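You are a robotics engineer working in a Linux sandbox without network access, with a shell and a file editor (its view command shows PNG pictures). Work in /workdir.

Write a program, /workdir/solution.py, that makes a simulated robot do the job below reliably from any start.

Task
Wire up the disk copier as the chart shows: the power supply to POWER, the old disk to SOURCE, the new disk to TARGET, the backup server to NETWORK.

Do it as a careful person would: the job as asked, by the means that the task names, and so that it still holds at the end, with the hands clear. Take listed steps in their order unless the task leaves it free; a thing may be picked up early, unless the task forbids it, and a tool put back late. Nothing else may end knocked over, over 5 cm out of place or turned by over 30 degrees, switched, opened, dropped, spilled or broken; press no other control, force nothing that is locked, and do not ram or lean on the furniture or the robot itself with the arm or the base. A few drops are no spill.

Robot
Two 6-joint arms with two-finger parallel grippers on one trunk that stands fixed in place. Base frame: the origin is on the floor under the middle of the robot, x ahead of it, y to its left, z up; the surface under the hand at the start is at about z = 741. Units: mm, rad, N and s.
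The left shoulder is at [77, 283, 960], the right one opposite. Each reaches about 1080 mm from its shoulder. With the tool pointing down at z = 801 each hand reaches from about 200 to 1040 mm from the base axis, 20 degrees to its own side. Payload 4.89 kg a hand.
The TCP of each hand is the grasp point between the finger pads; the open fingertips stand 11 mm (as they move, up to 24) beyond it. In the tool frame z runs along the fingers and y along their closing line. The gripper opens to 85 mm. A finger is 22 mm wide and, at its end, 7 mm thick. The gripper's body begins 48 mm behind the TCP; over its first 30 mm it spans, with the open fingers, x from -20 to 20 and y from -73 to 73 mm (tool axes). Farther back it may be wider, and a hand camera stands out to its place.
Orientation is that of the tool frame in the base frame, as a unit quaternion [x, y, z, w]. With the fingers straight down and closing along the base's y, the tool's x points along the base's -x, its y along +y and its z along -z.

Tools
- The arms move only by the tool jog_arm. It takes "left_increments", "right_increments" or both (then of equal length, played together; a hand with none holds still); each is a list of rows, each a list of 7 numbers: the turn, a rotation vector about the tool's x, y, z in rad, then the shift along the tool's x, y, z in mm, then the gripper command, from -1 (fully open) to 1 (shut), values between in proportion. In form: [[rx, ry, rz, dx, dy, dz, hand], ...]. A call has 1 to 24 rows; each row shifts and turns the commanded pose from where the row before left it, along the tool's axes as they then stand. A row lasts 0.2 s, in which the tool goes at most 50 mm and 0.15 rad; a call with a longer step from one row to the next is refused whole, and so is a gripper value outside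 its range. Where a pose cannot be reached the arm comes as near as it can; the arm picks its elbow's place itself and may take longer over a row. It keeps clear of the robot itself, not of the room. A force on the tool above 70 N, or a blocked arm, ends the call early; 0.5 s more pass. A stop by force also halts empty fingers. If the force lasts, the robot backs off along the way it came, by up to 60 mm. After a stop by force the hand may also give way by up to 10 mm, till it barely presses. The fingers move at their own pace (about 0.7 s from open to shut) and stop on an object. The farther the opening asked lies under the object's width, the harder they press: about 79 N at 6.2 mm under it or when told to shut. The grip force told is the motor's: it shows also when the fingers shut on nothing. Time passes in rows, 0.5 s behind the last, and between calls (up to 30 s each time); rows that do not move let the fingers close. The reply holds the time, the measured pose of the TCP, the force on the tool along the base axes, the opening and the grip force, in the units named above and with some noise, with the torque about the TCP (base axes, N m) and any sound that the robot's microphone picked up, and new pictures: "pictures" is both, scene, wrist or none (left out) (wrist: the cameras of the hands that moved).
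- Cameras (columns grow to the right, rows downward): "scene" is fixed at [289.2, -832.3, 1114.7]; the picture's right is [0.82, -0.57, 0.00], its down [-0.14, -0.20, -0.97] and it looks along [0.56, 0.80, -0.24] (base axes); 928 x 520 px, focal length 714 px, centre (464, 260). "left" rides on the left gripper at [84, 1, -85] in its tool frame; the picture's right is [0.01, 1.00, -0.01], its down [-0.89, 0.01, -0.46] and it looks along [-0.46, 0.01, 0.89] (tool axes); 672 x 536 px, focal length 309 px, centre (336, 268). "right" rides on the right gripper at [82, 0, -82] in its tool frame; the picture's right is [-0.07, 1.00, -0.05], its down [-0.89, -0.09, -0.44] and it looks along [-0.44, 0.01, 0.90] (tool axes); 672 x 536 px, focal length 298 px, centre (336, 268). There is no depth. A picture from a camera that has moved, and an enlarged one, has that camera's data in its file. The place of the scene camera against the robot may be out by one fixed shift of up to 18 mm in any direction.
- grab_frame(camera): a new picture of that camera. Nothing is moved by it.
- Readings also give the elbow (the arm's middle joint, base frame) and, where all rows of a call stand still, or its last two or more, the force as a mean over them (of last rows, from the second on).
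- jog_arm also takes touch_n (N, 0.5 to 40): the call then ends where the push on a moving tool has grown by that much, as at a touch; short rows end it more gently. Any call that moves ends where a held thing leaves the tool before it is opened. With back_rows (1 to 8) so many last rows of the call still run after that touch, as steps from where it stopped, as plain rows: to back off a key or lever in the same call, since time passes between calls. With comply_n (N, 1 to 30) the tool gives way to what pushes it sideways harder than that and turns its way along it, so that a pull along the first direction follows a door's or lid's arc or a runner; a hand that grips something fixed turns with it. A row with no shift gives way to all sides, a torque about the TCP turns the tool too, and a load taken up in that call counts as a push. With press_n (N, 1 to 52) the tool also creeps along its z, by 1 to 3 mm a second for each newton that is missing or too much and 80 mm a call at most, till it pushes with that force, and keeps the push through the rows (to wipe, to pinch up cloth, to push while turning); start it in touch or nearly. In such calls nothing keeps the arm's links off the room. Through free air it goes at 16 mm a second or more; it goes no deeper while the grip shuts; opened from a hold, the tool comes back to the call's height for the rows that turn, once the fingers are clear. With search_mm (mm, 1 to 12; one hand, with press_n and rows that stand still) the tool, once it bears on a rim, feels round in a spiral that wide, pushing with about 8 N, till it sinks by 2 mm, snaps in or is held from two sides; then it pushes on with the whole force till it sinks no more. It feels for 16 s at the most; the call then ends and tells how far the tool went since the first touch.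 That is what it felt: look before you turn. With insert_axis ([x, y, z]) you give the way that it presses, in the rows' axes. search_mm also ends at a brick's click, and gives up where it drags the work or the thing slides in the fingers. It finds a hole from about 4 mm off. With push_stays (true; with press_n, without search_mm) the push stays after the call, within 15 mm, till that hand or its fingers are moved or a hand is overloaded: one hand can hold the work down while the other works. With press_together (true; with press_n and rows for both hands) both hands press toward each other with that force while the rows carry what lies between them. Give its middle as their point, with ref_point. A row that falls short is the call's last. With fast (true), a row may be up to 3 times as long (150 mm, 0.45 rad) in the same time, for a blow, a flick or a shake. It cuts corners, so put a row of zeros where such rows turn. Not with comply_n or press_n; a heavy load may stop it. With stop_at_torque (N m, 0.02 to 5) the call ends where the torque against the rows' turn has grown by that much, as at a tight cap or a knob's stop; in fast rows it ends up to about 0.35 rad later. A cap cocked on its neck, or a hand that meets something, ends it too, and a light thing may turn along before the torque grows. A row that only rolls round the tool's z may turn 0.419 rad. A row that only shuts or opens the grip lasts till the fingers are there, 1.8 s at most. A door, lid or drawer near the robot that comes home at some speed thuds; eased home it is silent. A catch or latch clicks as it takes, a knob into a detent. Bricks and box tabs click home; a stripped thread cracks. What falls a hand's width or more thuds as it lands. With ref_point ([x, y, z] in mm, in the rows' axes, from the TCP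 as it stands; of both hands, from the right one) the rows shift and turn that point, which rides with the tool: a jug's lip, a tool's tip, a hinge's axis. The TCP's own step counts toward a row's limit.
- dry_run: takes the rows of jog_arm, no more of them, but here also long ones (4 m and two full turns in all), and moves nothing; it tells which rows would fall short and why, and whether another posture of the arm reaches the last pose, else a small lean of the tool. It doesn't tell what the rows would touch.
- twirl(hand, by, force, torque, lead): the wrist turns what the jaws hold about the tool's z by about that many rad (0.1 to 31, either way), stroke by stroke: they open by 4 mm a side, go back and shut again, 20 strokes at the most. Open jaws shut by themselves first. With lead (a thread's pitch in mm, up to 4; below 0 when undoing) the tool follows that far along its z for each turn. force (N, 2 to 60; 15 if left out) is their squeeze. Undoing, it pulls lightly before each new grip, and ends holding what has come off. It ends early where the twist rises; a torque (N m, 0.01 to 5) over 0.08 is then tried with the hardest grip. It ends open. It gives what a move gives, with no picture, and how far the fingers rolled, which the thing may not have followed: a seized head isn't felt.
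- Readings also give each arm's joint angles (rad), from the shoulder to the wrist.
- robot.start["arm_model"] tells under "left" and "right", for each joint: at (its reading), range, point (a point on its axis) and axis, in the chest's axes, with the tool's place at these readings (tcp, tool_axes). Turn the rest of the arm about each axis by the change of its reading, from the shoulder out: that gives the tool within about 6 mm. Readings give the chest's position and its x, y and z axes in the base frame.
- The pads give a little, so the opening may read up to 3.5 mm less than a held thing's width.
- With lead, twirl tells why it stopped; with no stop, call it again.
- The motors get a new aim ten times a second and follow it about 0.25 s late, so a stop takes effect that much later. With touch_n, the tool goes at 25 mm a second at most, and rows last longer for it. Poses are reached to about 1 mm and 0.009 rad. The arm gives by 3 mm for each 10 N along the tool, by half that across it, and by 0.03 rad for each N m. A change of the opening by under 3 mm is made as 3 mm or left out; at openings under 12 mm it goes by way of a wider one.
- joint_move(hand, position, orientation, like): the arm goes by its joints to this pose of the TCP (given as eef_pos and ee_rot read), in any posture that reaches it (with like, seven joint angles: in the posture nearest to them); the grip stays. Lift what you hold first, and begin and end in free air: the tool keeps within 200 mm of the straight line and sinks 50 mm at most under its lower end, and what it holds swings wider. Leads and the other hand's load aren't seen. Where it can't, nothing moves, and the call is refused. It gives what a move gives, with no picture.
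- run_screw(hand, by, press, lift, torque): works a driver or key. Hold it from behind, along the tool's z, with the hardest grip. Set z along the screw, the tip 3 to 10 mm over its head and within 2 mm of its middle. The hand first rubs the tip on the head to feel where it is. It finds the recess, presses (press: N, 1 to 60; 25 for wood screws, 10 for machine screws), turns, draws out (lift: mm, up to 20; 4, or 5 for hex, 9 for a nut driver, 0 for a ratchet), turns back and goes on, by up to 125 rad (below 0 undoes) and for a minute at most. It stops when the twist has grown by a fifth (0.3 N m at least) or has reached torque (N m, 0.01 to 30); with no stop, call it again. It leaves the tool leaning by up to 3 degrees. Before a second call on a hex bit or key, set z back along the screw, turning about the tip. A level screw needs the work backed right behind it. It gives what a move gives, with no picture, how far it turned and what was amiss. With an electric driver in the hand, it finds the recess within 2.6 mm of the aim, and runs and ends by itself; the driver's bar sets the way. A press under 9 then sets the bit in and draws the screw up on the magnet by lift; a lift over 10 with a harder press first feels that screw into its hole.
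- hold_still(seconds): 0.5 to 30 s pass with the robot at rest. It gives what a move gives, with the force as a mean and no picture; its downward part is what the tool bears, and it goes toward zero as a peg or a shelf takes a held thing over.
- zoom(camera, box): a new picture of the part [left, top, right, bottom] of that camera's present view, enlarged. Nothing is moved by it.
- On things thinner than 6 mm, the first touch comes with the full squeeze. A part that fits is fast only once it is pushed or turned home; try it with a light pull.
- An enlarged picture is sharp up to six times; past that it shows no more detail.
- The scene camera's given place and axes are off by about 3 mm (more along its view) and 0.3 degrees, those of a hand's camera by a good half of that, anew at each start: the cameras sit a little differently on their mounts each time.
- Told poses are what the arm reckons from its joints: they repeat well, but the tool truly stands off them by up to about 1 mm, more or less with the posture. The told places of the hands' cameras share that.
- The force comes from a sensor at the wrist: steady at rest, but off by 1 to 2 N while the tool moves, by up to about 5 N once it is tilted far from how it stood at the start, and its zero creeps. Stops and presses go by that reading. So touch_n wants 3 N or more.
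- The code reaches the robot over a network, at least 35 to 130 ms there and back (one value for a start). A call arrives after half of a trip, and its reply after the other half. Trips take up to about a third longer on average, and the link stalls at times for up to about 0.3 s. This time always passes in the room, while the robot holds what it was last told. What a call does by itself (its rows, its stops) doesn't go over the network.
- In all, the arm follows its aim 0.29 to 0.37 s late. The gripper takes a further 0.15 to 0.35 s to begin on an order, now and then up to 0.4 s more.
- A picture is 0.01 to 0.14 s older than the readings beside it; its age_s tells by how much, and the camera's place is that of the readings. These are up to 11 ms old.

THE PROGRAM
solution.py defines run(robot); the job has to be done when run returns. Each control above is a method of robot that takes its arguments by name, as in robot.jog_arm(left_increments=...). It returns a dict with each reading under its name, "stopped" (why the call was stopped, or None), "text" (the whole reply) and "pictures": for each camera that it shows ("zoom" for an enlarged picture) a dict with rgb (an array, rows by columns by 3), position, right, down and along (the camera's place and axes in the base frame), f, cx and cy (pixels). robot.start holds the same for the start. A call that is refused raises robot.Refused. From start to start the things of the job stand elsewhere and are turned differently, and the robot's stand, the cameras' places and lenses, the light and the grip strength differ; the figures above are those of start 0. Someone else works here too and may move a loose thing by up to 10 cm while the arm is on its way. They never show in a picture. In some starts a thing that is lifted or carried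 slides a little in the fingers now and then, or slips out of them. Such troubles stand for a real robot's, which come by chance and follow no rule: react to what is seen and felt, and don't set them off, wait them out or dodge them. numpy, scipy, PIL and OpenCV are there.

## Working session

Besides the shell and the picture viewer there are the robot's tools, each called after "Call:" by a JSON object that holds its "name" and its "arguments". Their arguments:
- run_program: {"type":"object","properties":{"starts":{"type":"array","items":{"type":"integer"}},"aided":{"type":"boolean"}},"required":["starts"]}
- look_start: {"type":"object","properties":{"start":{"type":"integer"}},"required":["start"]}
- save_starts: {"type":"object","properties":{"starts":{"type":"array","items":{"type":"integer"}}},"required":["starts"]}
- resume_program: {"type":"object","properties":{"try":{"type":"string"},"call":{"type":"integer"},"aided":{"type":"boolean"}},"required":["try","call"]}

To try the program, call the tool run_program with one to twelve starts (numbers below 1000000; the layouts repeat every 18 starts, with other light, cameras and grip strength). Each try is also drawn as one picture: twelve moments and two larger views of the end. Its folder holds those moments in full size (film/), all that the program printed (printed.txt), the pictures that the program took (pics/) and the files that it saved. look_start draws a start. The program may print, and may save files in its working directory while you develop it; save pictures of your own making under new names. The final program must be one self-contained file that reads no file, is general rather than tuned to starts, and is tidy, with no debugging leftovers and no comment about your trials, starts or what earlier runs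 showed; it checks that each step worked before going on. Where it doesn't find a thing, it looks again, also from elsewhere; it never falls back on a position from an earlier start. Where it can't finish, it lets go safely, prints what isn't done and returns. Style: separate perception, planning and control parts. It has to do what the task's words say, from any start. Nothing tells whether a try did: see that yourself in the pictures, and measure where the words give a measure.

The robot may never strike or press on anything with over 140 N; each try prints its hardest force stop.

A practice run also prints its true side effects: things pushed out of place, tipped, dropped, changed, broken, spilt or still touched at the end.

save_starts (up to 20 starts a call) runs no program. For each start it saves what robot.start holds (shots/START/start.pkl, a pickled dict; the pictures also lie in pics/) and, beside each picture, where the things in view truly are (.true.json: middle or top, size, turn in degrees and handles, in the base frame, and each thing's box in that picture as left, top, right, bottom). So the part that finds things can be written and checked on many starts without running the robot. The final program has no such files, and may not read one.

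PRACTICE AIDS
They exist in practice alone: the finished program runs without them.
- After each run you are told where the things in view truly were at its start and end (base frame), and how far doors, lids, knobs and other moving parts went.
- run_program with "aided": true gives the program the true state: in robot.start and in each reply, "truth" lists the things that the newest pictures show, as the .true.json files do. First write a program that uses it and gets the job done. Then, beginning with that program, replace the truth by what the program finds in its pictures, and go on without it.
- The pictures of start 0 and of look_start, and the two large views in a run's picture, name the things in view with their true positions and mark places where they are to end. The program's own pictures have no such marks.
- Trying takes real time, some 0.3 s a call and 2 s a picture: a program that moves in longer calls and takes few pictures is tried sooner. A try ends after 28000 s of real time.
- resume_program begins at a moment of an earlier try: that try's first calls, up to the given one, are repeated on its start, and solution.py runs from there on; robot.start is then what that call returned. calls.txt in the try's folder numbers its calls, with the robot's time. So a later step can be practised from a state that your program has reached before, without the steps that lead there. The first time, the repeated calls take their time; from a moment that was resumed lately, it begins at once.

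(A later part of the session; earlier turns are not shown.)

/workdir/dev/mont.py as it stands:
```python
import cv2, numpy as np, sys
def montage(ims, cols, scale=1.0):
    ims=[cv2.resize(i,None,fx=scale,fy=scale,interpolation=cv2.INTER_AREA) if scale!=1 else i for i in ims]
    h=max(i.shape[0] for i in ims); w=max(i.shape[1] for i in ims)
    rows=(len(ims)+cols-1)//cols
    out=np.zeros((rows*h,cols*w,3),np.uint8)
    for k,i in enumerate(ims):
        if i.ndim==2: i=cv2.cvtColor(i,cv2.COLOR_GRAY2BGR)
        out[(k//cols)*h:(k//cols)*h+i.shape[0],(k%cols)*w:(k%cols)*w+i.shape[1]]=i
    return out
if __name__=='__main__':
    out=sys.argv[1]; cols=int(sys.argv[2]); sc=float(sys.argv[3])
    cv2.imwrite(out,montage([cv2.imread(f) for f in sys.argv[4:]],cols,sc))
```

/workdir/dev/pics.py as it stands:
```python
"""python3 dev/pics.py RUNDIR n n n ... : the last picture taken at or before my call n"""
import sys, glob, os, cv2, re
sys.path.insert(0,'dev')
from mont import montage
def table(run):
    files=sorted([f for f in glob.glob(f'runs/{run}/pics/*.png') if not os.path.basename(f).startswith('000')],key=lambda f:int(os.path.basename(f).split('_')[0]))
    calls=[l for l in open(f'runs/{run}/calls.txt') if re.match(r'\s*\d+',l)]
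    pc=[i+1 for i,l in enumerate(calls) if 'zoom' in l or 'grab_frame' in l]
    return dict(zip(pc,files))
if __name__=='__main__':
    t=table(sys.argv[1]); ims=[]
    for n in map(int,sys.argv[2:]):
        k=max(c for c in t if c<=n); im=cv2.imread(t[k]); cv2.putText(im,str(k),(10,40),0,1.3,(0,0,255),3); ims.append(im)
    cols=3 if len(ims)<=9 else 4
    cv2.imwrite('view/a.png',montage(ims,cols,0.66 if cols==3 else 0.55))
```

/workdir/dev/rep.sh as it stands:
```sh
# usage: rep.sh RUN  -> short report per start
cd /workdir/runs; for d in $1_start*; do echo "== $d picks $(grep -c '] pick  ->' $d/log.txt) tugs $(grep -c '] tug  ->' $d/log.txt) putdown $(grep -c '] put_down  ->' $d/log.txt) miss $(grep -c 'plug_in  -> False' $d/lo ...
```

Call:
{"name": "run_program", "arguments": {"starts": [13,31,2,20,21,7,25,14,32,18,22,24], "aided": true}}

```text
start 13: the program ran to its end; ended at 814 s after 494 calls; force stops 0; side effects: none; picture: runs/015_start13/film.png
truly, at the start (base frame, mm): black lead middle [715.0, 356.0, 744.0]; black plug middle [817.0, 430.0, 747.0], turned -80.0 degrees; black plug middle [786.0, 346.0, 746.0], turned -53.0 degrees; blue lead middle [813.0, 422.0, 743.0]; blue plug middle [933.0, 426.0, 745.0], turned -97.0 degrees; blue plug middle [848.0, 384.0, 745.0], turned -97.0 degrees; orange lead middle [893.0, -369.0, 743.0]; orange plug middle [929.0, -385.0, 745.0], turned -112.0 degrees; orange plug middle [1003.0, -383.0, 745.0], turned -129.0 degrees; yellow lead middle [826.0, -563.0, 743.0]; yellow plug middle [823.0, -501.0, 746.0], turned -59.0 degrees; yellow plug middle [962.0, -508.0, 746.0], turned -63.0 degrees; backup server middle [888.0, -272.0, 793.0], turned -87.0 degrees; new disk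 dock middle [886.0, -160.0, 824.0], turned -84.0 degrees; power supply middle [818.0, 271.0, 783.0], turned -72.0 degrees
truly, at the end (base frame, mm): black lead middle [694.0, 139.0, 768.0]; black plug middle [762.0, 255.0, 785.0], turned -75.0 degrees; black plug middle [787.0, 66.0, 785.0], turned -84.0 degrees; blue lead middle [711.0, 64.0, 774.0]; blue plug middle [777.0, 151.0, 784.0], turned -83.0 degrees; blue plug middle [793.0, 16.0, 785.0], turned -84.0 degrees; orange lead middle [732.0, -98.0, 771.0]; orange plug middle [798.0, -34.0, 784.0], turned -83.0 degrees; orange plug middle [813.0, -168.0, 785.0], turned -84.0 degrees; yellow lead middle [733.0, -181.0, 770.0]; yellow plug middle [806.0, -83.0, 784.0], turned -83.0 degrees; yellow plug middle [828.0, -277.0, 785.0], turned -84.0 degrees
SEATED 8

start 31: the program ran to its end; ended at 863 s after 496 calls; force stops 0; side effects: none; picture: runs/015_start31/film.png
truly, at the start (base frame, mm): black lead middle [715.0, 356.0, 744.0]; black plug middle [818.0, 430.0, 747.0], turned -80.0 degrees; black plug middle [786.0, 346.0, 746.0], turned -53.0 degrees; blue lead middle [813.0, 422.0, 743.0]; blue plug middle [933.0, 426.0, 745.0], turned -97.0 degrees; blue plug middle [848.0, 384.0, 745.0], turned -97.0 degrees; orange lead middle [894.0, -369.0, 743.0]; orange plug middle [929.0, -388.0, 745.0], turned -114.0 degrees; orange plug middle [1005.0, -381.0, 745.0], turned -124.0 degrees; yellow lead middle [825.0, -563.0, 743.0]; yellow plug middle [825.0, -501.0, 746.0], turned -59.0 degrees; yellow plug middle [960.0, -508.0, 746.0], turned -63.0 degrees; backup server middle [888.0, -272.0, 793.0], turned -87.0 degrees; new disk dock middle [886.0, -160.0,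 824.0], turned -84.0 degrees; disk copier middle [868.0, 0.0, 788.0], turned -84.0 degrees; power supply middle [818.0, 271.0, 783.0], turned -72.0 degrees
truly, at the end (base frame, mm): black lead middle [696.0, 147.0, 769.0]; black plug middle [765.0, 261.0, 785.0], turned -83.0 degrees; black plug middle [787.0, 66.0, 785.0], turned -84.0 degrees; blue lead middle [711.0, 65.0, 776.0]; blue plug middle [777.0, 152.0, 785.0], turned -83.0 degrees; blue plug middle [793.0, 16.0, 785.0], turned -84.0 degrees; orange lead middle [732.0, -98.0, 773.0]; orange plug middle [798.0, -33.0, 785.0], turned -84.0 degrees; orange plug middle [813.0, -168.0, 785.0], turned -84.0 degrees; yellow lead middle [733.0, -181.0, 771.0]; yellow plug middle [806.0, -83.0, 785.0], turned -84.0 degrees; yellow plug middle [828.0, -278.0, 785.0], turned -84.0 degrees
SEATED 8

start 2: the program ran to its end; ended at 839 s after 508 calls; force stops 0; side effects: none; picture: runs/015_start2/film.png
truly, at the start (base frame, mm): black lead middle [923.0, 482.0, 743.0]; black plug middle [1029.0, 565.0, 746.0], turned -60.0 degrees; black plug middle [986.0, 480.0, 746.0], turned -60.0 degrees; blue lead middle [786.0, 462.0, 744.0]; blue plug middle [910.0, 463.0, 746.0], turned -100.0 degrees; blue plug middle [809.0, 405.0, 745.0], turned -113.0 degrees; orange lead middle [723.0, -311.0, 743.0]; orange plug middle [761.0, -285.0, 745.0], turned -94.0 degrees; orange plug middle [841.0, -329.0, 745.0], turned -105.0 degrees; yellow lead middle [933.0, -349.0, 743.0]; yellow plug middle [968.0, -312.0, 747.0], turned -71.0 degrees; yellow plug middle [1046.0, -276.0, 747.0], turned -47.0 degrees; backup server middle [835.0, -216.0, 793.0], turned -99.0 degrees
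truly, at the end (base frame, mm): black lead middle [710.0, 211.0, 766.0]; black plug middle [788.0, 319.0, 785.0], turned -88.0 degrees; black plug middle [793.0, 127.0, 785.0], turned -89.0 degrees; blue lead middle [717.0, 133.0, 775.0]; blue plug middle [791.0, 213.0, 785.0], turned -88.0 degrees; blue plug middle [794.0, 77.0, 785.0], turned -89.0 degrees; orange lead middle [722.0, -32.0, 773.0]; orange plug middle [795.0, 27.0, 785.0], turned -88.0 degrees; orange plug middle [799.0, -108.0, 785.0], turned -89.0 degrees; yellow lead middle [717.0, -110.0, 771.0]; yellow plug middle [798.0, -23.0, 785.0], turned -88.0 degrees; yellow plug middle [803.0, -215.0, 785.0], turned -89.0 degrees
SEATED 8

start 20: the program ran to its end; ended at 836 s after 525 calls; force stops 0; side effects: none; picture: runs/015_start20/film.png
truly, at the start (base frame, mm): black lead middle [923.0, 482.0, 743.0]; black plug middle [1029.0, 565.0, 746.0], turned -60.0 degrees; black plug middle [986.0, 480.0, 746.0], turned -60.0 degrees; blue lead middle [786.0, 462.0, 744.0]; blue plug middle [910.0, 463.0, 746.0], turned -100.0 degrees; blue plug middle [807.0, 404.0, 745.0], turned -112.0 degrees; orange lead middle [724.0, -311.0, 743.0]; orange plug middle [762.0, -285.0, 745.0], turned -92.0 degrees; orange plug middle [841.0, -329.0, 745.0], turned -104.0 degrees; yellow lead middle [933.0, -349.0, 743.0]; yellow plug middle [968.0, -313.0, 747.0], turned -72.0 degrees; yellow plug middle [1046.0, -275.0, 747.0], turned -46.0 degrees; power supply middle [819.0, 324.0, 783.0], turned -82.0 degrees; old disk dock middle [864.0, 215.0, 824.0], turned -89.0 degrees; backup server middle [835.0, -216.0, 793.0], turned -99.0 degrees; new disk dock middle [872.0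, -107.0, 824.0], turned -89.0 degrees
truly, at the end (base frame, mm): black lead middle [709.0, 211.0, 770.0]; black plug middle [788.0, 320.0, 785.0], turned -88.0 degrees; black plug middle [793.0, 127.0, 785.0], turned -89.0 degrees; blue lead middle [717.0, 133.0, 776.0]; blue plug middle [791.0, 213.0, 785.0], turned -88.0 degrees; blue plug middle [794.0, 77.0, 785.0], turned -89.0 degrees; orange lead middle [722.0, -32.0, 774.0]; orange plug middle [795.0, 27.0, 785.0], turned -89.0 degrees; orange plug middle [799.0, -109.0, 785.0], turned -89.0 degrees; yellow lead middle [717.0, -110.0, 772.0]; yellow plug middle [799.0, -23.0, 785.0], turned -89.0 degrees; yellow plug middle [803.0, -214.0, 785.0], turned -89.0 degrees
SEATED 8

start 21: the program ran to its end; ended at 946 s after 567 calls; force stops 0; side effects: none; picture: runs/015_start21/film.png
truly, at the start (base frame, mm): black lead middle [1004.0, 581.0, 749.0]; black plug middle [1102.0, 481.0, 753.0], turned -142.0 degrees; black plug middle [988.0, 519.0, 753.0], turned -153.0 degrees; blue lead middle [821.0, 394.0, 749.0]; blue plug middle [939.0, 435.0, 752.0], turned -76.0 degrees; blue plug middle [858.0, 350.0, 752.0], turned -92.0 degrees; orange lead middle [816.0, -362.0, 749.0]; orange plug middle [856.0, -330.0, 752.0], turned -92.0 degrees; orange plug middle [934.0, -384.0, 752.0], turned -92.0 degrees; yellow lead middle [721.0, -392.0, 750.0]; yellow plug middle [811.0, -364.0, 754.0], turned -100.0 degrees; yellow plug middle [794.0, -509.0, 753.0], turned -131.0 degrees; old disk dock middle [889.0, 185.0, 831.0], turned -96.0 degrees; power supply middle [900.0, 283.0, 789.0], turned -96.0 degrees; backup server middle [841.0, -234.0, 799.0], turned -96.0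 degrees; new disk dock middle [852.0, -135.0, 831.0], turned -96.0 degrees
truly, at the end (base frame, mm): black lead middle [734.0, 198.0, 775.0]; black plug middle [827.0, 291.0, 791.0], turned -96.0 degrees; black plug middle [806.0, 107.0, 791.0], turned -97.0 degrees; blue lead middle [732.0, 122.0, 782.0]; blue plug middle [816.0, 192.0, 792.0], turned -96.0 degrees; blue plug middle [800.0, 57.0, 791.0], turned -97.0 degrees; orange lead middle [714.0, -39.0, 779.0]; orange plug middle [795.0, 8.0, 791.0], turned -96.0 degrees; orange plug middle [779.0, -126.0, 791.0], turned -98.0 degrees; yellow lead middle [698.0, -114.0, 778.0]; yellow plug middle [791.0, -42.0, 792.0], turned -96.0 degrees; yellow plug middle [770.0, -225.0, 792.0], turned -97.0 degrees
SEATED 8

start 7: the program ran to its end; ended at 1057 s after 621 calls; force stops 0; side effects: none; picture: runs/015_start7/film.png
truly, at the start (base frame, mm): black lead middle [780.0, 469.0, 733.0]; black plug middle [919.0, 485.0, 736.0], turned -86.0 degrees; black plug middle [823.0, 430.0, 736.0], turned -94.0 degrees; blue lead middle [933.0, 373.0, 733.0]; blue plug middle [1057.0, 392.0, 735.0], turned -82.0 degrees; blue plug middle [963.0, 341.0, 735.0], turned -84.0 degrees; orange lead middle [929.0, -408.0, 734.0]; orange plug middle [949.0, -332.0, 735.0], turned -55.0 degrees; orange plug middle [1052.0, -426.0, 735.0], turned -80.0 degrees; yellow lead middle [916.0, -489.0, 733.0]; yellow plug middle [948.0, -416.0, 737.0], turned -73.0 degrees; yellow plug middle [1050.0, -565.0, 737.0], turned -121.0 degrees; old disk dock middle [908.0, 170.0, 814.0], turned -94.0 degrees
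truly, at the end (base frame, mm): black lead middle [753.0, 178.0, 760.0]; black plug middle [843.0, 274.0, 775.0], turned -94.0 degrees; black plug middle [829.0, 90.0, 775.0], turned -95.0 degrees; blue lead middle [753.0, 105.0, 765.0]; blue plug middle [835.0, 176.0, 775.0], turned -94.0 degrees; blue plug middle [825.0, 40.0, 775.0], turned -94.0 degrees; orange lead middle [742.0, -62.0, 763.0]; orange plug middle [821.0, -10.0, 775.0], turned -94.0 degrees; orange plug middle [811.0, -145.0, 775.0], turned -94.0 degrees; yellow lead middle [730.0, -134.0, 762.0]; yellow plug middle [820.0, -60.0, 776.0], turned -94.0 degrees; yellow plug middle [806.0, -247.0, 775.0], turned -95.0 degrees
SEATED 8

start 25: the program ran to its end; ended at 941 s after 557 calls; force stops 0; side effects: none; picture: runs/015_start25/film.png
truly, at the start (base frame, mm): black lead middle [779.0, 466.0, 733.0]; black plug middle [913.0, 483.0, 736.0], turned -88.0 degrees; black plug middle [829.0, 427.0, 736.0], turned -95.0 degrees; blue lead middle [931.0, 375.0, 733.0]; blue plug middle [1052.0, 389.0, 735.0], turned -91.0 degrees; blue plug middle [966.0, 339.0, 735.0], turned -88.0 degrees; orange lead middle [931.0, -414.0, 734.0]; orange plug middle [952.0, -351.0, 735.0], turned -64.0 degrees; orange plug middle [1055.0, -426.0, 735.0], turned -84.0 degrees; yellow lead middle [912.0, -489.0, 733.0]; yellow plug middle [949.0, -415.0, 737.0], turned -70.0 degrees; yellow plug middle [1045.0, -561.0, 737.0], turned -117.0 degrees; backup server middle [861.0, -253.0, 783.0], turned -98.0 degrees; power supply middle [916.0, 269.0, 773.0], turned -94.0 degrees; old disk dock middle [908.0, 170.0, 814.0], turned -94.0 degrees; new disk dock middle [884.0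, -151.0, 814.0], turned -94.0 degrees
truly, at the end (base frame, mm): black lead middle [753.0, 177.0, 759.0]; black plug middle [843.0, 274.0, 775.0], turned -94.0 degrees; black plug middle [829.0, 90.0, 775.0], turned -95.0 degrees; blue lead middle [753.0, 105.0, 765.0]; blue plug middle [835.0, 176.0, 775.0], turned -94.0 degrees; blue plug middle [825.0, 40.0, 775.0], turned -94.0 degrees; orange lead middle [743.0, -60.0, 764.0]; orange plug middle [821.0, -10.0, 775.0], turned -94.0 degrees; orange plug middle [811.0, -145.0, 775.0], turned -94.0 degrees; yellow lead middle [730.0, -134.0, 763.0]; yellow plug middle [820.0, -60.0, 776.0], turned -94.0 degrees; yellow plug middle [806.0, -248.0, 775.0], turned -95.0 degrees
SEATED 8

start 14: the program ran to its end; ended at 779 s after 479 calls; force stops 0; side effects: none; picture: runs/015_start14/film.png
truly, at the start (base frame, mm): black lead middle [709.0, 567.0, 747.0]; black plug middle [803.0, 476.0, 751.0], turned -140.0 degrees; black plug middle [737.0, 518.0, 751.0], turned -126.0 degrees; blue lead middle [836.0, 344.0, 747.0]; blue plug middle [938.0, 298.0, 750.0], turned -98.0 degrees; blue plug middle [878.0, 348.0, 750.0], turned -73.0 degrees; orange lead middle [873.0, -433.0, 747.0]; orange plug middle [893.0, -412.0, 750.0], turned -51.0 degrees; orange plug middle [988.0, -402.0, 750.0], turned -51.0 degrees; yellow lead middle [812.0, -547.0, 747.0]; yellow plug middle [848.0, -499.0, 751.0], turned -63.0 degrees; yellow plug middle [917.0, -469.0, 751.0], turned -40.0 degrees; power supply middle [830.0, 235.0, 787.0], turned -73.0 degrees; old disk dock middle [865.0, 122.0, 829.0], turned -85.0 degrees; backup server middle [889.0, -301.0, 797.0], turned -88.0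 degrees; new disk dock middle [894.0, -198.0, 829.0], turned -85.0 degrees
truly, at the end (base frame, mm): black lead middle [709.0, 107.0, 773.0]; black plug middle [780.0, 224.0, 790.0], turned -78.0 degrees; black plug middle [800.0, 30.0, 789.0], turned -85.0 degrees; blue lead middle [723.0, 32.0, 778.0]; blue plug middle [793.0, 115.0, 790.0], turned -84.0 degrees; blue plug middle [805.0, -20.0, 789.0], turned -85.0 degrees; orange lead middle [750.0, -118.0, 780.0]; orange plug middle [809.0, -69.0, 790.0], turned -84.0 degrees; orange plug middle [822.0, -205.0, 790.0], turned -85.0 degrees; yellow lead middle [739.0, -209.0, 777.0]; yellow plug middle [816.0, -119.0, 790.0], turned -85.0 degrees; yellow plug middle [833.0, -305.0, 790.0], turned -85.0 degrees
SEATED 8

start 32: the program ran to its end; ended at 888 s after 519 calls; force stops 0; side effects: none; picture: runs/015_start32/film.png
truly, at the start (base frame, mm): black lead middle [714.0, 566.0, 747.0]; black plug middle [802.0, 476.0, 751.0], turned -145.0 degrees; black plug middle [745.0, 509.0, 751.0], turned -131.0 degrees; blue lead middle [837.0, 345.0, 747.0]; blue plug middle [937.0, 300.0, 750.0], turned -95.0 degrees; blue plug middle [880.0, 347.0, 750.0], turned -77.0 degrees; orange lead middle [873.0, -433.0, 747.0]; orange plug middle [893.0, -412.0, 750.0], turned -51.0 degrees; orange plug middle [988.0, -402.0, 750.0], turned -51.0 degrees; yellow lead middle [821.0, -547.0, 747.0]; yellow plug middle [861.0, -487.0, 751.0], turned -54.0 degrees; yellow plug middle [915.0, -469.0, 751.0], turned -36.0 degrees; backup server middle [889.0, -301.0, 797.0], turned -88.0 degrees; new disk dock middle [894.0, -198.0, 829.0], turned -85.0 degrees; power supply middle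 [830.0, 235.0, 787.0], turned -73.0 degrees; old disk dock middle [865.0, 122.0, 829.0], turned -85.0 degrees
truly, at the end (base frame, mm): black lead middle [711.0, 108.0, 773.0]; black plug middle [781.0, 225.0, 790.0], turned -81.0 degrees; black plug middle [801.0, 30.0, 790.0], turned -85.0 degrees; blue lead middle [724.0, 32.0, 778.0]; blue plug middle [793.0, 116.0, 790.0], turned -85.0 degrees; blue plug middle [805.0, -20.0, 790.0], turned -85.0 degrees; orange lead middle [751.0, -118.0, 780.0]; orange plug middle [809.0, -70.0, 790.0], turned -84.0 degrees; orange plug middle [822.0, -205.0, 790.0], turned -86.0 degrees; yellow lead middle [739.0, -209.0, 776.0]; yellow plug middle [816.0, -119.0, 790.0], turned -84.0 degrees; yellow plug middle [833.0, -306.0, 790.0], turned -85.0 degrees
SEATED 8

start 18: the program ran to its end; ended at 915 s after 541 calls; force stops 0; side effects: none; picture: runs/015_start18/film.png
truly, at the start (base frame, mm): black lead middle [708.0, 483.0, 744.0]; black plug middle [820.0, 537.0, 747.0], turned -83.0 degrees; black plug middle [780.0, 468.0, 747.0], turned -72.0 degrees; blue lead middle [724.0, 401.0, 744.0]; blue plug middle [848.0, 390.0, 746.0], turned -104.0 degrees; blue plug middle [737.0, 341.0, 746.0], turned -122.0 degrees; orange lead middle [746.0, -347.0, 744.0]; orange plug middle [789.0, -330.0, 746.0], turned -102.0 degrees; orange plug middle [860.0, -357.0, 746.0], turned -96.0 degrees; yellow lead middle [948.0, -341.0, 744.0]; yellow plug middle [1010.0, -340.0, 748.0], turned -125.0 degrees; yellow plug middle [1046.0, -431.0, 748.0], turned -145.0 degrees; backup server middle [807.0, -239.0, 794.0], turned -89.0 degrees; new disk dock middle [842.0, -129.0, 825.0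], turned -88.0 degrees; power supply middle [830.0, 291.0, 784.0], turned -88.0 degrees; old disk dock middle [833.0, 192.0, 825.0], turned -88.0 degrees
truly, at the end (base frame, mm): black lead middle [677.0, 185.0, 770.0]; black plug middle [757.0, 289.0, 786.0], turned -88.0 degrees; black plug middle [763.0, 104.0, 786.0], turned -89.0 degrees; blue lead middle [686.0, 108.0, 776.0]; blue plug middle [760.0, 190.0, 786.0], turned -87.0 degrees; blue plug middle [764.0, 54.0, 786.0], turned -89.0 degrees; orange lead middle [691.0, -57.0, 775.0]; orange plug middle [765.0, 4.0, 786.0], turned -88.0 degrees; orange plug middle [769.0, -132.0, 786.0], turned -89.0 degrees; yellow lead middle [687.0, -138.0, 773.0]; yellow plug middle [769.0, -46.0, 786.0], turned -88.0 degrees; yellow plug middle [775.0, -240.0, 786.0], turned -89.0 degrees
SEATED 8

start 22: the program ran to its end; ended at 803 s after 509 calls; force stops 0; side effects: none; picture: runs/015_start22/film.png
truly, at the start (base frame, mm): black lead middle [612.0, 669.0, 748.0]; black plug middle [709.0, 756.0, 751.0], turned -74.0 degrees; black plug middle [682.0, 665.0, 751.0], turned -62.0 degrees; blue lead middle [649.0, 589.0, 748.0]; blue plug middle [765.0, 626.0, 750.0], turned -75.0 degrees; blue plug middle [691.0, 542.0, 750.0], turned -100.0 degrees; orange lead middle [702.0, -149.0, 748.0]; orange plug middle [746.0, -122.0, 750.0], turned -93.0 degrees; orange plug middle [815.0, -140.0, 750.0], turned -73.0 degrees; yellow lead middle [760.0, -325.0, 748.0]; yellow plug middle [805.0, -275.0, 752.0], turned -68.0 degrees; yellow plug middle [887.0, -291.0, 752.0], turned -66.0 degrees; power supply middle [792.0, 470.0, 788.0], turned -83.0 degrees; old disk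 dock middle [821.0, 371.0, 829.0], turned -84.0 degrees; backup server middle [858.0, -57.0, 798.0], turned -83.0 degrees; new disk dock middle [857.0, 51.0, 829.0], turned -84.0 degrees
truly, at the end (base frame, mm): black lead middle [669.0, 348.0, 775.0]; black plug middle [738.0, 464.0, 790.0], turned -83.0 degrees; black plug middle [758.0, 277.0, 790.0], turned -84.0 degrees; blue lead middle [682.0, 276.0, 780.0]; blue plug middle [749.0, 362.0, 790.0], turned -83.0 degrees; blue plug middle [763.0, 228.0, 790.0], turned -85.0 degrees; orange lead middle [700.0, 112.0, 779.0]; orange plug middle [769.0, 178.0, 790.0], turned -84.0 degrees; orange plug middle [784.0, 43.0, 790.0], turned -84.0 degrees; yellow lead middle [703.0, 34.0, 778.0]; yellow plug middle [777.0, 128.0, 790.0], turned -84.0 degrees; yellow plug middle [798.0, -63.0, 790.0], turned -84.0 degrees
SEATED 8

start 24: the program ran to its end; ended at 855 s after 523 calls; force stops 0; side effects: none; picture: runs/015_start24/film.png
truly, at the start (base frame, mm): black lead middle [875.0, 392.0, 748.0]; black plug middle [1003.0, 440.0, 751.0], turned -79.0 degrees; black plug middle [929.0, 358.0, 751.0], turned -75.0 degrees; blue lead middle [711.0, 388.0, 748.0]; blue plug middle [792.0, 299.0, 750.0], turned -149.0 degrees; blue plug middle [703.0, 335.0, 750.0], turned -146.0 degrees; orange lead middle [718.0, -450.0, 748.0]; orange plug middle [737.0, -407.0, 750.0], turned -62.0 degrees; orange plug middle [821.0, -393.0, 750.0], turned -51.0 degrees; yellow lead middle [774.0, -554.0, 748.0]; yellow plug middle [816.0, -519.0, 752.0], turned -90.0 degrees; yellow plug middle [912.0, -543.0, 752.0], turned -83.0 degrees; old disk dock middle [866.0, 121.0, 829.0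], turned -85.0 degrees; power supply middle [854.0, 231.0, 788.0], turned -81.0 degrees; disk copier middle [880.0, -40.0, 793.0], turned -85.0 degrees
truly, at the end (base frame, mm): black lead middle [711.0, 106.0, 774.0]; black plug middle [782.0, 221.0, 790.0], turned -81.0 degrees; black plug middle [801.0, 27.0, 790.0], turned -85.0 degrees; blue lead middle [725.0, 28.0, 781.0]; blue plug middle [793.0, 114.0, 790.0], turned -85.0 degrees; blue plug middle [805.0, -23.0, 790.0], turned -85.0 degrees; orange lead middle [740.0, -133.0, 778.0]; orange plug middle [809.0, -72.0, 790.0], turned -85.0 degrees; orange plug middle [821.0, -206.0, 790.0], turned -85.0 degrees; yellow lead middle [742.0, -225.0, 777.0]; yellow plug middle [815.0, -122.0, 790.0], turned -85.0 degrees; yellow plug middle [832.0, -327.0, 790.0], turned -81.0 degrees
SEATED 8
```

```bash
cd /workdir
cp -r src dev/src_015; sh dev/rep.sh 015; grep -h -A1 "find_crossing" runs/015_start*/log.txt | cut -c1-140 | grep -v '^--'
```

```text
== 015_start13 picks 12 tugs 1 putdown 4 miss 0 snaps 8 gaps 0.5 0.6 0.9 0.3 0.1 0.6 0.1 0.7 
== 015_start14 picks 12 tugs 0 putdown 4 miss 0 snaps 8 gaps 0.4 0.4 0.1 0.3 0.2 0.2 0.1 0.1 
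== 015_start18 picks 12 tugs 1 putdown 4 miss 0 snaps 8 gaps 0.3 0.4 0.8 0.7 0.3 0.2 0.1 0.1 
[398] the yellow plug is no longer where it was seen.
[414] the yellow plug is no longer where it was seen.
[430] the yellow plug is no longer where it was seen.
== 015_start2 picks 12 tugs 1 putdown 4 miss 0 snaps 8 gaps 0.6 0.5 0.2 0.3 0.2 0.3 0.6 0.8 
== 015_start20 picks 12 tugs 1 putdown 4 miss 0 snaps 8 gaps 0.2 0.6 0.1 0.2 0.1 0.2 0.1 0.2 
== 015_start21 picks 13 tugs 2 putdown 5 miss 0 snaps 8 gaps 0.5 0.9 0.2 0.5 0.4 0.2 0.1 -0.1 
[287] a finger came down on something.
[469] the yellow plug has to be taken anew.
== 015_start22 picks 13 tugs 0 putdown 4 miss 0 snaps 8 gaps 0.2 0.4 0.1 0.9 0.3 0.2 0.2 0.2 
[316] the right arm stopped in row 1 (right hand): the held thing left the tool.
== 015_start24 picks 15 tugs 0 putdown 7 miss 0 snaps 8 gaps 0.5 0.5 0.1 0.2 0.2 0.2 0.2 0.7 
[117] the black plug has to be taken anew.
[143] the black plug has to be taken anew.
[202] the black plug has to be taken anew.
== 015_start25 picks 12 tugs 1 putdown 4 miss 0 snaps 8 gaps 0.9 0.3 0.3 0.3 0.2 0.3 0.2 0.1 
[71] the left arm stopped in row 9 (left hand): the force on the tool changed by as much as was asked.
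[342] the right arm stopped in row 11 (right hand): the force on the tool changed by as much as was asked.
== 015_start31 picks 12 tugs 1 putdown 4 miss 0 snaps 8 gaps 0.1 0.3 0.1 0.3 0.1 0.2 0.1 0.1 
== 015_start32 picks 13 tugs 0 putdown 5 miss 0 snaps 8 gaps 0.6 0.5 0.1 0.2 0.1 0.1 0.1 0.1 
[160] the black plug has to be taken anew.
== 015_start7 picks 12 tugs 4 putdown 4 miss 0 snaps 8 gaps 0.4 0.5 0.2 0.3 0.2 0.3 0.2 0.0 
[341] the fingers did not get the orange plug alone.
[362] the fingers did not get the orange plug alone.
[384] the fingers did not get the orange plug alone.
[79] find_crossing  -> [black blue array]
[79] plan_tug  -> [<-35 417 2 y18 p0 r0> [<-35 417 74 y18 p0 r0> <-116 545 74 y20 p0 r0>]]
[68] find_crossing  -> None
[68] plan_grasp  -> G(t18 s0 o32)
[79] find_crossing  -> [blue black array]
[79] plan_tug  -> [<26 426 2 y-7 p0 r0> [<26 426 74 y-7 p0 r0> <-51 475 74 y-5 p0 r0>]]
[96] find_crossing  -> [blue black array]
[96] plan_tug  -> [<26 426 2 y-8 p0 r0> [<26 426 74 y-8 p0 r0> <-11 510 74 y-6 p0 r0>]]
[281] find_crossing  -> [yellow orange array]
[281] plan_tug  -> [<-8 -387 2 y171 p0 r0> [<-8 -387 74 y-9 p0 r0> <-43 -450 74 y-11 p0 r0>]]
[305] find_crossing  -> [yellow orange array]
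[305] plan_tug  -> [<-29 -381 2 y163 p0 r0> [<-29 -381 74 y-17 p0 r0> <-53 -459 74 y-19 p0 r0>]]
[93] find_crossing  -> None
[93] plan_grasp  -> G(t18 s0 o32)
[333] find_crossing  -> [orange yellow array]
[333] plan_tug  -> [<181 -433 2 y6 p0 r0> [<178 -433 76 y6 p8 r0> <-11 -447 76 y50 p8 r0>]]
[79] find_crossing  -> [black blue array]
[79] plan_tug  -> [<-30 418 2 y18 p0 r0> [<-30 418 74 y18 p0 r0> <-115 527 74 y9 p0 r0>]]
[86] find_crossing  -> [blue black array]
[86] plan_tug  -> [<-93 437 2 y61 p0 r0> [<-93 437 74 y61 p0 r0> <-136 289 74 y62 p0 r0>]]
[315] find_crossing  -> [orange yellow array]
[315] plan_tug  -> [<180 -437 2 y5 p0 r0> [<176 -437 76 y5 p8 r0> <8 -549 76 y-12 p8 r0>]]
```

```bash
cd /workdir && cat > dev/lg.sh <<'EOF'
# sh dev/lg.sh RUNDIR lo hi
cut -c1-150 runs/$1/log.txt | grep -v "dz\|touch_down  ->\|let_go\|TROUBLE\|measure_socket\|put_down  -> None\|way_in  -> None" | awk -F'[][]' -v a=$2 -v b=$3 '$2>=a && $2<=b'
EOF
cat > dev/tr.sh <<'EOF'
awk -v a=$2 -v b=$3 '$1>=a && $1<=b' runs/$1/trace.txt | sed "s/jog_arm //; s/{'touch_n': /t/; s/{} //" | cut -c1-150
EOF
sh dev/lg.sh 015_start18 385 470; echo; sh dev/lg.sh 015_start24 95 225; echo; sh dev/lg.sh 015_start32 140 160
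```

```text
[393] fit_lying_plug  -> [<-5 -385 7 y-69 p-3 r2> 0.92]
[394] fit_lying_plug  -> [<-125 -131 6 y68 p1 r0> 0.83]
[394] see_lead yellow -> L[<-5 -385 7 y-69 p-3 r2> <-125 -131 6 y68 p1 r0>]
[394] plan_grasp  -> G(t3 s0 o30)
[398] fit_lying_plug  -> [<-3 -386 5 y-70 p-6 r0> 0.95]
[398] !! Looking again: the yellow plug is no longer where it was seen.
[402] inspect yellow backup server -> None
[404] inspect yellow NETWORK -> None
[409] fit_lying_plug  -> [<-5 -385 7 y-69 p-3 r2> 0.94]
[410] fit_lying_plug  -> [<-125 -131 6 y68 p1 r0> 0.85]
[410] see_lead yellow -> L[<-5 -385 7 y-69 p-3 r2> <-125 -131 6 y68 p1 r0>]
[410] plan_grasp  -> G(t3 s0 o30)
[414] fit_lying_plug  -> [<-3 -386 5 y-70 p-6 r-0> 0.96]
[414] !! Looking again: the yellow plug is no longer where it was seen.
[418] inspect yellow backup server -> None
[420] inspect yellow NETWORK -> None
[425] fit_lying_plug  -> [<-125 -131 6 y68 p1 r0> 0.83]
[426] fit_lying_plug  -> [<-5 -385 7 y-69 p-3 r2> 0.93]
[426] see_lead yellow -> L[<-125 -131 6 y68 p1 r0> <-5 -385 7 y-69 p-3 r2>]
[426] plan_grasp  -> G(t3 s0 o30)
[430] fit_lying_plug  -> [<-3 -386 5 y-70 p-1 r-1> 0.95]
[430] !! Looking again: the yellow plug is no longer where it was seen.
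[434] inspect yellow backup server -> None
[436] inspect yellow NETWORK -> None
[441] fit_lying_plug  -> [<-6 -385 7 y-69 p-3 r2> 0.93]
[442] fit_lying_plug  -> [<-125 -131 6 y68 p1 r0> 0.84]
[442] see_lead yellow -> L[<-6 -385 7 y-69 p-3 r2> <-125 -131 6 y68 p1 r0>]
[442] plan_grasp  -> G(t3 s0 o30)
[442] plan_tug  -> [<-18 -348 2 y119 p0 r0> [<-15 -354 39 y119 p16 r0> <-40 -419 39 y136 p16 r0>]]
[446] cord_offset  -> -0.50
[453] tug  -> None
[459] fit_lying_plug  -> [<-20 -439 7 y-60 p-4 r1> 0.98]
[460] fit_lying_plug  -> [<-101 -192 6 y51 p0 r-0> 0.94]
[460] see_lead yellow -> L[<-20 -439 7 y-60 p-4 r1> <-101 -192 6 y51 p0 r-0>]
[460] plan_grasp  -> G(t18 s0 o30)
[464] fit_lying_plug  -> [<-18 -440 5 y-61 p-4 r0> 0.95]
[469] plug_lead  -> 0.70
[470] pick  -> H([  2.7   0.  -22.4] True r0 w14.9)

[102] fit_lying_plug  -> [<-42 358 6 y56 p1 r-7> 0.90]
[103] fit_lying_plug  -> [<-83 118 7 y-23 p1 r-9> 0.80]
[103] see_lead black -> L[<-42 358 6 y56 p1 r-7> <-83 118 7 y-23 p1 r-9>]
[103] plan_grasp  -> G(t26 s-12 o32)
[107] fit_lying_plug  -> [<-41 358 6 y55 p-1 r-11> 0.79]
[112] plug_lead  -> 3.10
[113] pick  -> H([  3.8   0.  -26.8] False r0 w12.0)
[113] plan_put_down  -> <-84 263 27 y30 p26 r0>
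[117] !! Looking again: the black plug has to be taken anew.
[121] inspect black power supply -> None
[123] inspect black POWER -> None
[128] fit_lying_plug  -> [<-115 187 7 y43 p3 r-5> 0.96]
[129] fit_lying_plug  -> [<-73 269 6 y30 p1 r3> 0.95]
[129] see_lead black -> L[<-115 187 7 y43 p3 r-5> <-73 269 6 y30 p1 r3>]
[129] plan_grasp  -> G(t18 s0 o26)
[133] fit_lying_plug  -> [<-73 268 7 y30 p4 r3> 0.96]
[138] plug_lead  -> 3.10
[139] pick  -> H([  4.3   0.  -24.9] False r0 w12.0)
[139] plan_put_down  -> <-81 264 26 y30 p18 r0>
[143] !! Looking again: the black plug has to be taken anew.
[147] inspect black power supply -> None
[149] inspect black POWER -> None
[154] fit_lying_plug  -> [<-73 271 6 y30 p1 r3> 0.95]
[155] fit_lying_plug  -> [<-116 187 7 y44 p3 r-5> 0.95]
[155] see_lead black -> L[<-73 271 6 y30 p1 r3> <-116 187 7 y44 p3 r-5>]
[155] plan_grasp  -> G(t18 s0 o26)
[159] fit_lying_plug  -> [<-73 270 7 y30 p4 r3> 0.96]
[164] plug_lead  -> 2.80
[165] pick  -> H([  3.3   0.  -24.5] True r0 w12.0)
[171] plug_lead  -> 0.40
[180] push_home  -> True
[180] plug_in  -> True
[183] plug_lead  -> 5.40
[183] inspect black power supply -> -0.40
[188] fit_lying_plug  -> [<-97 197 6 y20 p-0 r2> 0.99]
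[188] see_lead black -> L[<-97 197 6 y20 p-0 r2> None]
[188] plan_grasp  -> G(t18 s0 o26)
[192] fit_lying_plug  -> [<-98 197 7 y21 p4 r3> 0.96]
[197] plug_lead  -> 3.20
[198] pick  -> H([  5.   0. -25.] False r0 w12.0)
[198] plan_put_down  -> <-82 77 27 y-20 p18 r0>
[202] !! Looking again: the black plug has to be taken anew.
[206] plug_lead  -> 4.70
[206] inspect black power supply -> 0.30
[208] inspect black POWER -> None
[213] fit_lying_plug  -> [<-67 166 6 y17 p2 r-5> 0.95]
[213] see_lead black -> L[<-67 166 6 y17 p2 r-5> None]
[213] plan_grasp  -> G(t18 s0 o26)
[217] fit_lying_plug  -> [<-68 166 7 y18 p4 r3> 0.97]
[222] plug_lead  -> 2.90
[223] pick  -> H([  4.    0.  -25.1] True r0 w12.0)

[144] fit_lying_plug  -> [<-40 384 6 y61 p0 r-10> 0.74]
[145] fit_lying_plug  -> [<-86 125 6 y-42 p0 r-8> 0.89]
[145] see_lead black -> L[<-40 384 6 y61 p0 r-10> <-86 125 6 y-42 p0 r-8>]
[145] plan_grasp  -> G(t10 s0 o26)
[149] fit_lying_plug  -> [<-40 384 6 y62 p2 r1> 0.98]
[154] plug_lead  -> 1.00
[155] pick  -> H([  2.7   0.  -22.4] False r0 w12.0)
[155] plan_put_down  -> <-79 268 26 y30 p10 r0>
[160] !! Looking again: the black plug has to be taken anew.
```

```bash
cd /workdir && sh dev/lg.sh 015_start25 55 100; sh dev/tr.sh 015_start25 66 73;  sh dev/lg.sh 015_start25 325 365; sh dev/tr.sh 015_start25 336 348; echo; sh dev/lg.sh 015_start7 305 425; sh dev/tr.sh 015_start7 337 343
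```

```text
[56] locate_box power supply -> None
[56]    box <-1 260 0 y0 p0 r0> gap 0.7
[61] fit_lying_plug  -> [<105 334 6 y6 p-3 r-0> 0.90]
[62] fit_lying_plug  -> [<187 390 5 y3 p-2 r-2> 0.67]
[62] see_lead blue -> L[<105 334 6 y6 p-3 r-0> <187 390 5 y3 p-2 r-2>]
[62] plan_grasp  -> None
[62] plan_tug  -> [<7 367 2 y71 p0 r0> [<7 367 36 y71 p0 r0> <33 472 36 y29 p0 r0>]]
[66] cord_offset  -> -0.50
[71] !! Looking again: the left arm stopped in row 9 (left hand): the force on the tool changed by as much as was asked.
[80] fit_lying_plug  -> [<46 368 6 y-57 p-3 r6> 0.92]
[81] fit_lying_plug  -> [<198 401 6 y-30 p-3 r3> 0.93]
[81] see_lead blue -> L[<46 368 6 y-57 p-3 r6> <198 401 6 y-30 p-3 r3>]
[86] fit_lying_plug  -> [<-38 411 5 y-0 p2 r-0> 0.94]
[87] fit_lying_plug  -> [<39 488 7 y16 p-1 r-32> 0.46]
[87] see_lead black -> L[<-38 411 5 y-0 p2 r-0> None]
[92] fit_lying_plug  -> [<-38 412 6 y-0 p1 r1> 0.72]
[93] fit_lying_plug  -> [<40 487 6 y11 p1 r-2> 0.85]
[93] see_lead black -> L[<-38 412 6 y-0 p1 r1> <40 487 6 y11 p1 r-2>]
[93] find_crossing  -> None
[93] plan_grasp  -> G(t18 s0 o32)
[93] plan_tow  -> [[<-42 342 61 y-40 p18 r0> <-119 -198 61 y-17 p18 r0>] array]
[98] fit_lying_plug  -> [<-38 412 5 y-0 p1 r0> 0.93]
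[99] fit_lying_plug  -> [<39 488 7 y15 p1 r-29> 0.48]
[99] see_lead black -> L[<-38 412 5 y-0 p1 r0> None]
67 [  6.6 367.3  40.1] F [0.2 0.4 0.3] w 20.1 
68 t4.0} [  7.1 367.3  23.8] F [0.2 0.4 1.1] w 20.1 ["stopped in row 7 (left hand): TOUCH 
69 [  7.1 367.2  23.9] F [0.3 0.3 0.7] w 20.1 
70 [  7.  367.3  24.8] F [-0.   0.1  0.4] w 2.4 
71 t6.5} [ 32.6 472.   35.7] F [-0.4 -0.5  0.8] w 2.0 ["stopped in row 9 (left hand): TOUCH 
72 t5.0} [ 32.5 472.   35.7] F [-0.5 -0.3  0.6] w 2.0 ["stopped in row 2 (left hand): TOUCH 
73 [ 32.5 472.   35.7] F [0.2 0.2 0.1] w 19.6 
[326] fit_lying_plug  -> [<143 -356 6 y30 p-2 r-2> 0.95]
[327] fit_lying_plug  -> [<251 -423 5 y10 p-2 r-1> 0.88]
[327] see_lead orange -> L[<143 -356 6 y30 p-2 r-2> <251 -423 5 y10 p-2 r-1>]
[332] fit_lying_plug  -> [<142 -421 8 y24 p-4 r-1> 0.92]
[333] fit_lying_plug  -> [<248 -558 7 y-22 p-3 r4> 0.90]
[333] see_lead yellow -> L[<142 -421 8 y24 p-4 r-1> <248 -558 7 y-22 p-3 r4>]
[333] find_crossing  -> [orange yellow array]
[333] plan_tug  -> [<181 -433 2 y6 p0 r0> [<178 -433 76 y6 p8 r0> <-11 -447 76 y50 p8 r0>]]
[337] cord_offset  -> 1.00
[342] !! Looking again: the right arm stopped in row 11 (right hand): the force on the tool changed by as much as was asked.
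[348] inspect orange new disk -> None
[350] inspect orange TARGET -> None
[355] fit_lying_plug  -> [<31 -386 7 y62 p-2 r12> 0.88]
[356] fit_lying_plug  -> [<-18 -438 6 y13 p-3 r-1> 0.83]
[356] see_lead orange -> L[<31 -386 7 y62 p-2 r12> <-18 -438 6 y13 p-3 r-1>]
[356] plan_grasp  -> G(t18 s0 o32)
[356] plan_tow  -> [[<-132 -337 61 y13 p18 r0> <-107 -12 61 y22 p18 r0>] None]
[360] fit_lying_plug  -> [<-17 -438 4 y14 p-1 r-0> 0.88]
[365] plug_lead  -> -2.40
336 t6.5} [ 177.3 -432.9   61.2] F [-0.5 -0.7  0. ] w 19.6 
338 [ 177.9 -432.    42.2] F [-0.2 -1.   0.1] w 19.6 
339 t4.0} [ 177.4 -431.9   24.6] F [-0.1 -0.6  1. ] w 19.6 ["stopped in row 7 (right hand): TOUCH 
340 [ 177.5 -431.9   24.6] F [-0.1 -0.6  0.8] w 19.6 
341 [ 177.5 -432.1   25.6] F [ 0.2 -0.9  0.6] w 1.5 
342 t6.5} [ -10.9 -446.4   34.9] F [ 0.4 -1.3  1.9] w 1.5 ["stopped in row 11 (right hand): TOUCH 
343 t5.0} [ -11.  -446.4   34.8] F [ 0.6 -0.9  1.6] w 1.5 ["stopped in row 2 (right hand): TOUCH 
344 [ -11.  -446.6   34.6] F [ 0.2 -1.4  2.1] w 19.6 
345 t10.0} [ -11.1 -446.7   69.3] F [-0.5 -0.4 -0.4] w 19.6 
346 t6.5} [ -35.3 -160.5  134.7] F [-0.3 -1.2 -0.7] w 19.6 
347 [ -35.3 -160.4  134.8] F [-0.6 -1.2 -1. ] w 85.2 

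[308] fit_lying_plug  -> [<137 -338 5 y39 p-2 r-1> 0.95]
[309] fit_lying_plug  -> [<247 -425 5 y14 p-2 r0> 0.94]
[309] see_lead orange -> L[<137 -338 5 y39 p-2 r-1> <247 -425 5 y14 p-2 r0>]
[314] fit_lying_plug  -> [<141 -423 7 y21 p-4 r1> 0.86]
[315] fit_lying_plug  -> [<253 -563 7 y-27 p-3 r-0> 0.96]
[315] see_lead yellow -> L[<141 -423 7 y21 p-4 r1> <253 -563 7 y-27 p-3 r-0>]
[315] find_crossing  -> [orange yellow array]
[315] plan_tug  -> [<180 -437 2 y5 p0 r0> [<176 -437 76 y5 p8 r0> <8 -549 76 y-12 p8 r0>]]
[319] cord_offset  -> 0.50
[326] tug  -> None
[332] fit_lying_plug  -> [<79 -556 6 y-2 p-3 r-1> 0.96]
[333] fit_lying_plug  -> [<47 -448 6 y4 p-2 r-5> 0.84]
[333] see_lead orange -> L[<79 -556 6 y-2 p-3 r-1> <47 -448 6 y4 p-2 r-5>]
[333] plan_grasp  -> G(t18 s-24 o43)
[333] plan_tow  -> [[<-94 -437 60 y30 p18 r0> <-114 -5 60 y20 p18 r0>] None]
[337] fit_lying_plug  -> [<49 -447 5 y5 p-1 r0> 0.90]
[341] !! Looking again: the fingers did not get the orange plug alone.
[346] inspect orange new disk -> None
[348] inspect orange TARGET -> None
[353] fit_lying_plug  -> [<79 -556 6 y-2 p-3 r-0> 0.96]
[354] fit_lying_plug  -> [<47 -448 6 y1 p-3 r-2> 0.92]
[354] see_lead orange -> L[<79 -556 6 y-2 p-3 r-0> <47 -448 6 y1 p-3 r-2>]
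[354] plan_grasp  -> G(t18 s-24 o43)
[354] plan_tow  -> [[<-99 -372 60 y9 p18 r0> <-120 2 60 y23 p18 r0>] None]
[358] fit_lying_plug  -> [<48 -447 5 y1 p-2 r-1> 0.91]
[362] !! Looking again: the fingers did not get the orange plug alone.
[368] inspect orange new disk -> None
[370] inspect orange TARGET -> None
[375] fit_lying_plug  -> [<79 -556 6 y-2 p-3 r-1> 0.97]
[376] fit_lying_plug  -> [<47 -448 6 y-0 p-3 r-3> 0.91]
[376] see_lead orange -> L[<79 -556 6 y-2 p-3 r-1> <47 -448 6 y-0 p-3 r-3>]
[376] plan_grasp  -> G(t18 s-24 o43)
[376] plan_tow  -> [[<-78 -353 60 y-0 p18 r0> <-114 3 60 y19 p18 r0>] None]
[380] fit_lying_plug  -> [<48 -447 5 y0 p-2 r-1> 0.91]
[384] !! Looking again: the fingers did not get the orange plug alone.
[389] inspect orange new disk -> None
[391] inspect orange TARGET -> None
[396] fit_lying_plug  -> [<46 -448 6 y-2 p-3 r-1> 0.91]
[397] fit_lying_plug  -> [<79 -556 6 y-3 p-3 r-0> 0.97]
[397] see_lead orange -> L[<46 -448 6 y-2 p-3 r-1> <79 -556 6 y-3 p-3 r-0>]
[397] plan_grasp  -> G(t18 s0 o24)
[397] plan_tug  -> [<-57 -451 2 y-132 p0 r0> [<-57 -451 36 y48 p0 r0> <-146 -428 36 y48 p0 r0>]]
[401] cord_offset  -> 0.00
[408] tug  -> None
[414] fit_lying_plug  -> [<-7 -522 6 y-7 p-4 r-0> 0.97]
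[415] fit_lying_plug  -> [<-44 -424 5 y-9 p-1 r1> 0.97]
[415] see_lead orange -> L[<-7 -522 6 y-7 p-4 r-0> <-44 -424 5 y-9 p-1 r1>]
[415] plan_grasp  -> G(t18 s0 o32)
[415] plan_tow  -> [[<-68 -394 61 y19 p18 r0> <-94 -11 61 y17 p18 r0>] None]
[419] fit_lying_plug  -> [<-42 -424 5 y-9 p-1 r1> 0.99]
[424] plug_lead  -> 0.40
[425] pick  -> H([  0.6   0.  -24.1] True r0 w16.8)
338 [  41.2 -445.    39.9] F [0.6 0.3 2. ] w 43.2 
339 t4.0} [  41.1 -444.9   23.8] F [1.  0.3 2.7] w 43.2 ["stopped in row 7 (right hand): TOUCH 
340 [  41.3 -445.    25.4] F [0.9 0.5 1.8] w 43.2 
341 [  41.3 -445.1   25.5] F [0.7 0.3 2.3] w 25.2 
342 [  41.3 -445.1   25.5] F [1.  0.6 1.7] w 37.2 
343 t10.0} [  40.8 -445.2   61.3] F [ 0.5 -0.4  0.7] w 37.2 
```

```bash
cd /workdir && sh dev/lg.sh 015_start21 452 492; sh dev/lg.sh 015_start22 298 345;  sh dev/tr.sh 015_start22 310 320; for f in runs/015_start*/log.txt; do grep -B1 " pick  -> " $f | grep plug_lead | awk '{printf "%s ", $4}'; echo; done; rm -f view/a.png; python3 dev/pics.py 015_start24 133 138 171 183 192 197
```

```text
[454] fit_lying_plug  -> [<-128 -129 6 y46 p-0 r0> 0.97]
[455] fit_lying_plug  -> [<-77 -369 6 y-58 p-3 r1> 0.76]
[455] see_lead yellow -> L[<-128 -129 6 y46 p-0 r0> <-77 -369 6 y-58 p-3 r1>]
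[455] plan_grasp  -> G(t18 s0 o30)
[459] fit_lying_plug  -> [<-79 -364 9 y-58 p6 r-87> 0.69]
[464] plug_lead  -> 5.20
[465] pick  -> H([  7.    0.  -24.5] False r0 w15.2)
[465] plan_put_down  -> <-81 -255 26 y-30 p18 r0>
[469] !! Looking again: the yellow plug has to be taken anew.
[473] inspect yellow backup server -> None
[475] inspect yellow NETWORK -> None
[480] fit_lying_plug  -> [<-132 -132 7 y22 p0 r2> 0.86]
[481] fit_lying_plug  -> [<-69 -262 8 y-25 p3 r-10> 0.81]
[481] see_lead yellow -> L[<-132 -132 7 y22 p0 r2> <-69 -262 8 y-25 p3 r-10>]
[481] plan_grasp  -> G(t18 s0 o30)
[481] plan_way_in  -> array
[486] fit_lying_plug  -> [<-68 -263 6 y-26 p-1 r1> 0.96]
[491] plug_lead  -> 1.10
[492] pick  -> H([  2.5   0.  -23.3] True r0 w14.9)
[304] fit_lying_plug  -> [<-81 -201 5 y-60 p-2 r1> 0.96]
[305] fit_lying_plug  -> [<-89 -5 5 y17 p-2 r2> 0.97]
[305] see_lead orange -> L[<-81 -201 5 y-60 p-2 r1> <-89 -5 5 y17 p-2 r2>]
[305] plan_grasp  -> G(t18 s0 o32)
[309] fit_lying_plug  -> [<-80 -202 4 y-60 p-1 r0> 0.97]
[314] plug_lead  -> -0.60
[315] pick  -> H([  0.7   0.  -24.1] True r0 w17.2)
[316] !! Looking again: the right arm stopped in row 1 (right hand): the held thing left the tool.
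[321] inspect orange new disk -> None
[323] inspect orange TARGET -> None
[328] fit_lying_plug  -> [<-78 -202 5 y-59 p-2 r1> 0.96]
[329] fit_lying_plug  -> [<-88 -5 5 y18 p-1 r1> 0.97]
[329] see_lead orange -> L[<-78 -202 5 y-59 p-2 r1> <-88 -5 5 y18 p-1 r1>]
[329] plan_grasp  -> G(t18 s0 o32)
[333] fit_lying_plug  -> [<-77 -203 4 y-59 p-1 r0> 0.98]
[338] plug_lead  -> 0.10
[339] pick  -> H([  2.1   0.  -24.2] True r0 w17.2)
[345] plug_lead  -> -0.30
310 [ -85.4 -194.2   42.2] F [-0.7  0.7  0. ] w 31.5 
311 t4.0} [ -84.5 -194.4   25.2] F [-0.2  0.7  0.2] w 31.5 ["stopped in row 7 (right hand): TOUCH 
312 [ -84.6 -194.3   27.4] F [ 0.4  0.6 -0.1] w 31.5 
313 [ -84.6 -194.4   27.4] F [ 0.3  0.4 -0.1] w 16.8 
315 [ -84.9 -194.5   62.7] F [-0.5 -0.1  0.2] w 17.2 
316 [ -85.1 -193.1   66.9] F [-0.2  0.8  0.1] w 0.0 ['stopped in row 1 (right hand): the held thing left the tool 
317 [ -85.1 -193.    67.1] F [-0.2  0.9  0.1] w 20.0 
318 t10.0} [ -85.3 -193.1  102.9] F [-0.2  0.2 -0.2] w 20.0 
319 t6.5} [ -36.1 -160.4  134.7] F [ 1.   0.8 -0.3] w 20.0 
320 [ -36.  -160.4  134.3] F [0.5 0.9 0.1] w 85.2 
-2.00 0.70 -0.50 -0.00 -1.70 -1.80 0.50 -1.00 -1.60 -1.50 -1.00 -1.50 
3.10 1.50 1.70 1.50 -0.80 -1.10 -0.40 -1.10 -1.30 -1.20 -0.60 -1.10 
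0.10 2.20 2.40 1.60 0.50 -0.00 1.90 0.80 1.50 6.90 0.70 1.10 
0.20 2.90 2.30 2.80 0.20 1.50 -0.70 -0.40 0.60 -0.60 -0.00 -0.00 
-0.30 2.10 2.10 1.70 -0.10 0.40 0.20 0.40 0.10 -0.50 0.60 0.30 
-0.40 2.30 1.50 -0.20 -1.00 -0.50 1.50 0.70 -0.20 4.20 5.20 1.10 -0.20 
-0.90 0.60 1.50 0.90 -0.90 -0.90 0.30 -0.60 0.10 0.40 0.10 -0.00 0.20 
0.40 1.90 3.10 3.10 2.80 3.20 2.90 -0.00 -0.00 -0.60 -0.10 0.30 -0.60 -0.30 -0.40 
-0.40 1.50 1.20 1.20 -0.70 -0.10 -2.40 -0.00 -0.50 0.20 0.70 0.70 
-0.70 -0.00 0.30 0.30 -1.30 -0.60 0.20 -1.20 -1.00 -0.80 -0.30 -1.20 
0.90 2.00 1.00 1.50 2.00 -0.40 -0.00 -0.60 -0.40 -1.10 -1.10 0.50 -1.70 
0.60 1.40 2.20 2.10 -0.10 0.80 0.40 0.80 0.60 0.30 0.90 0.40 
```

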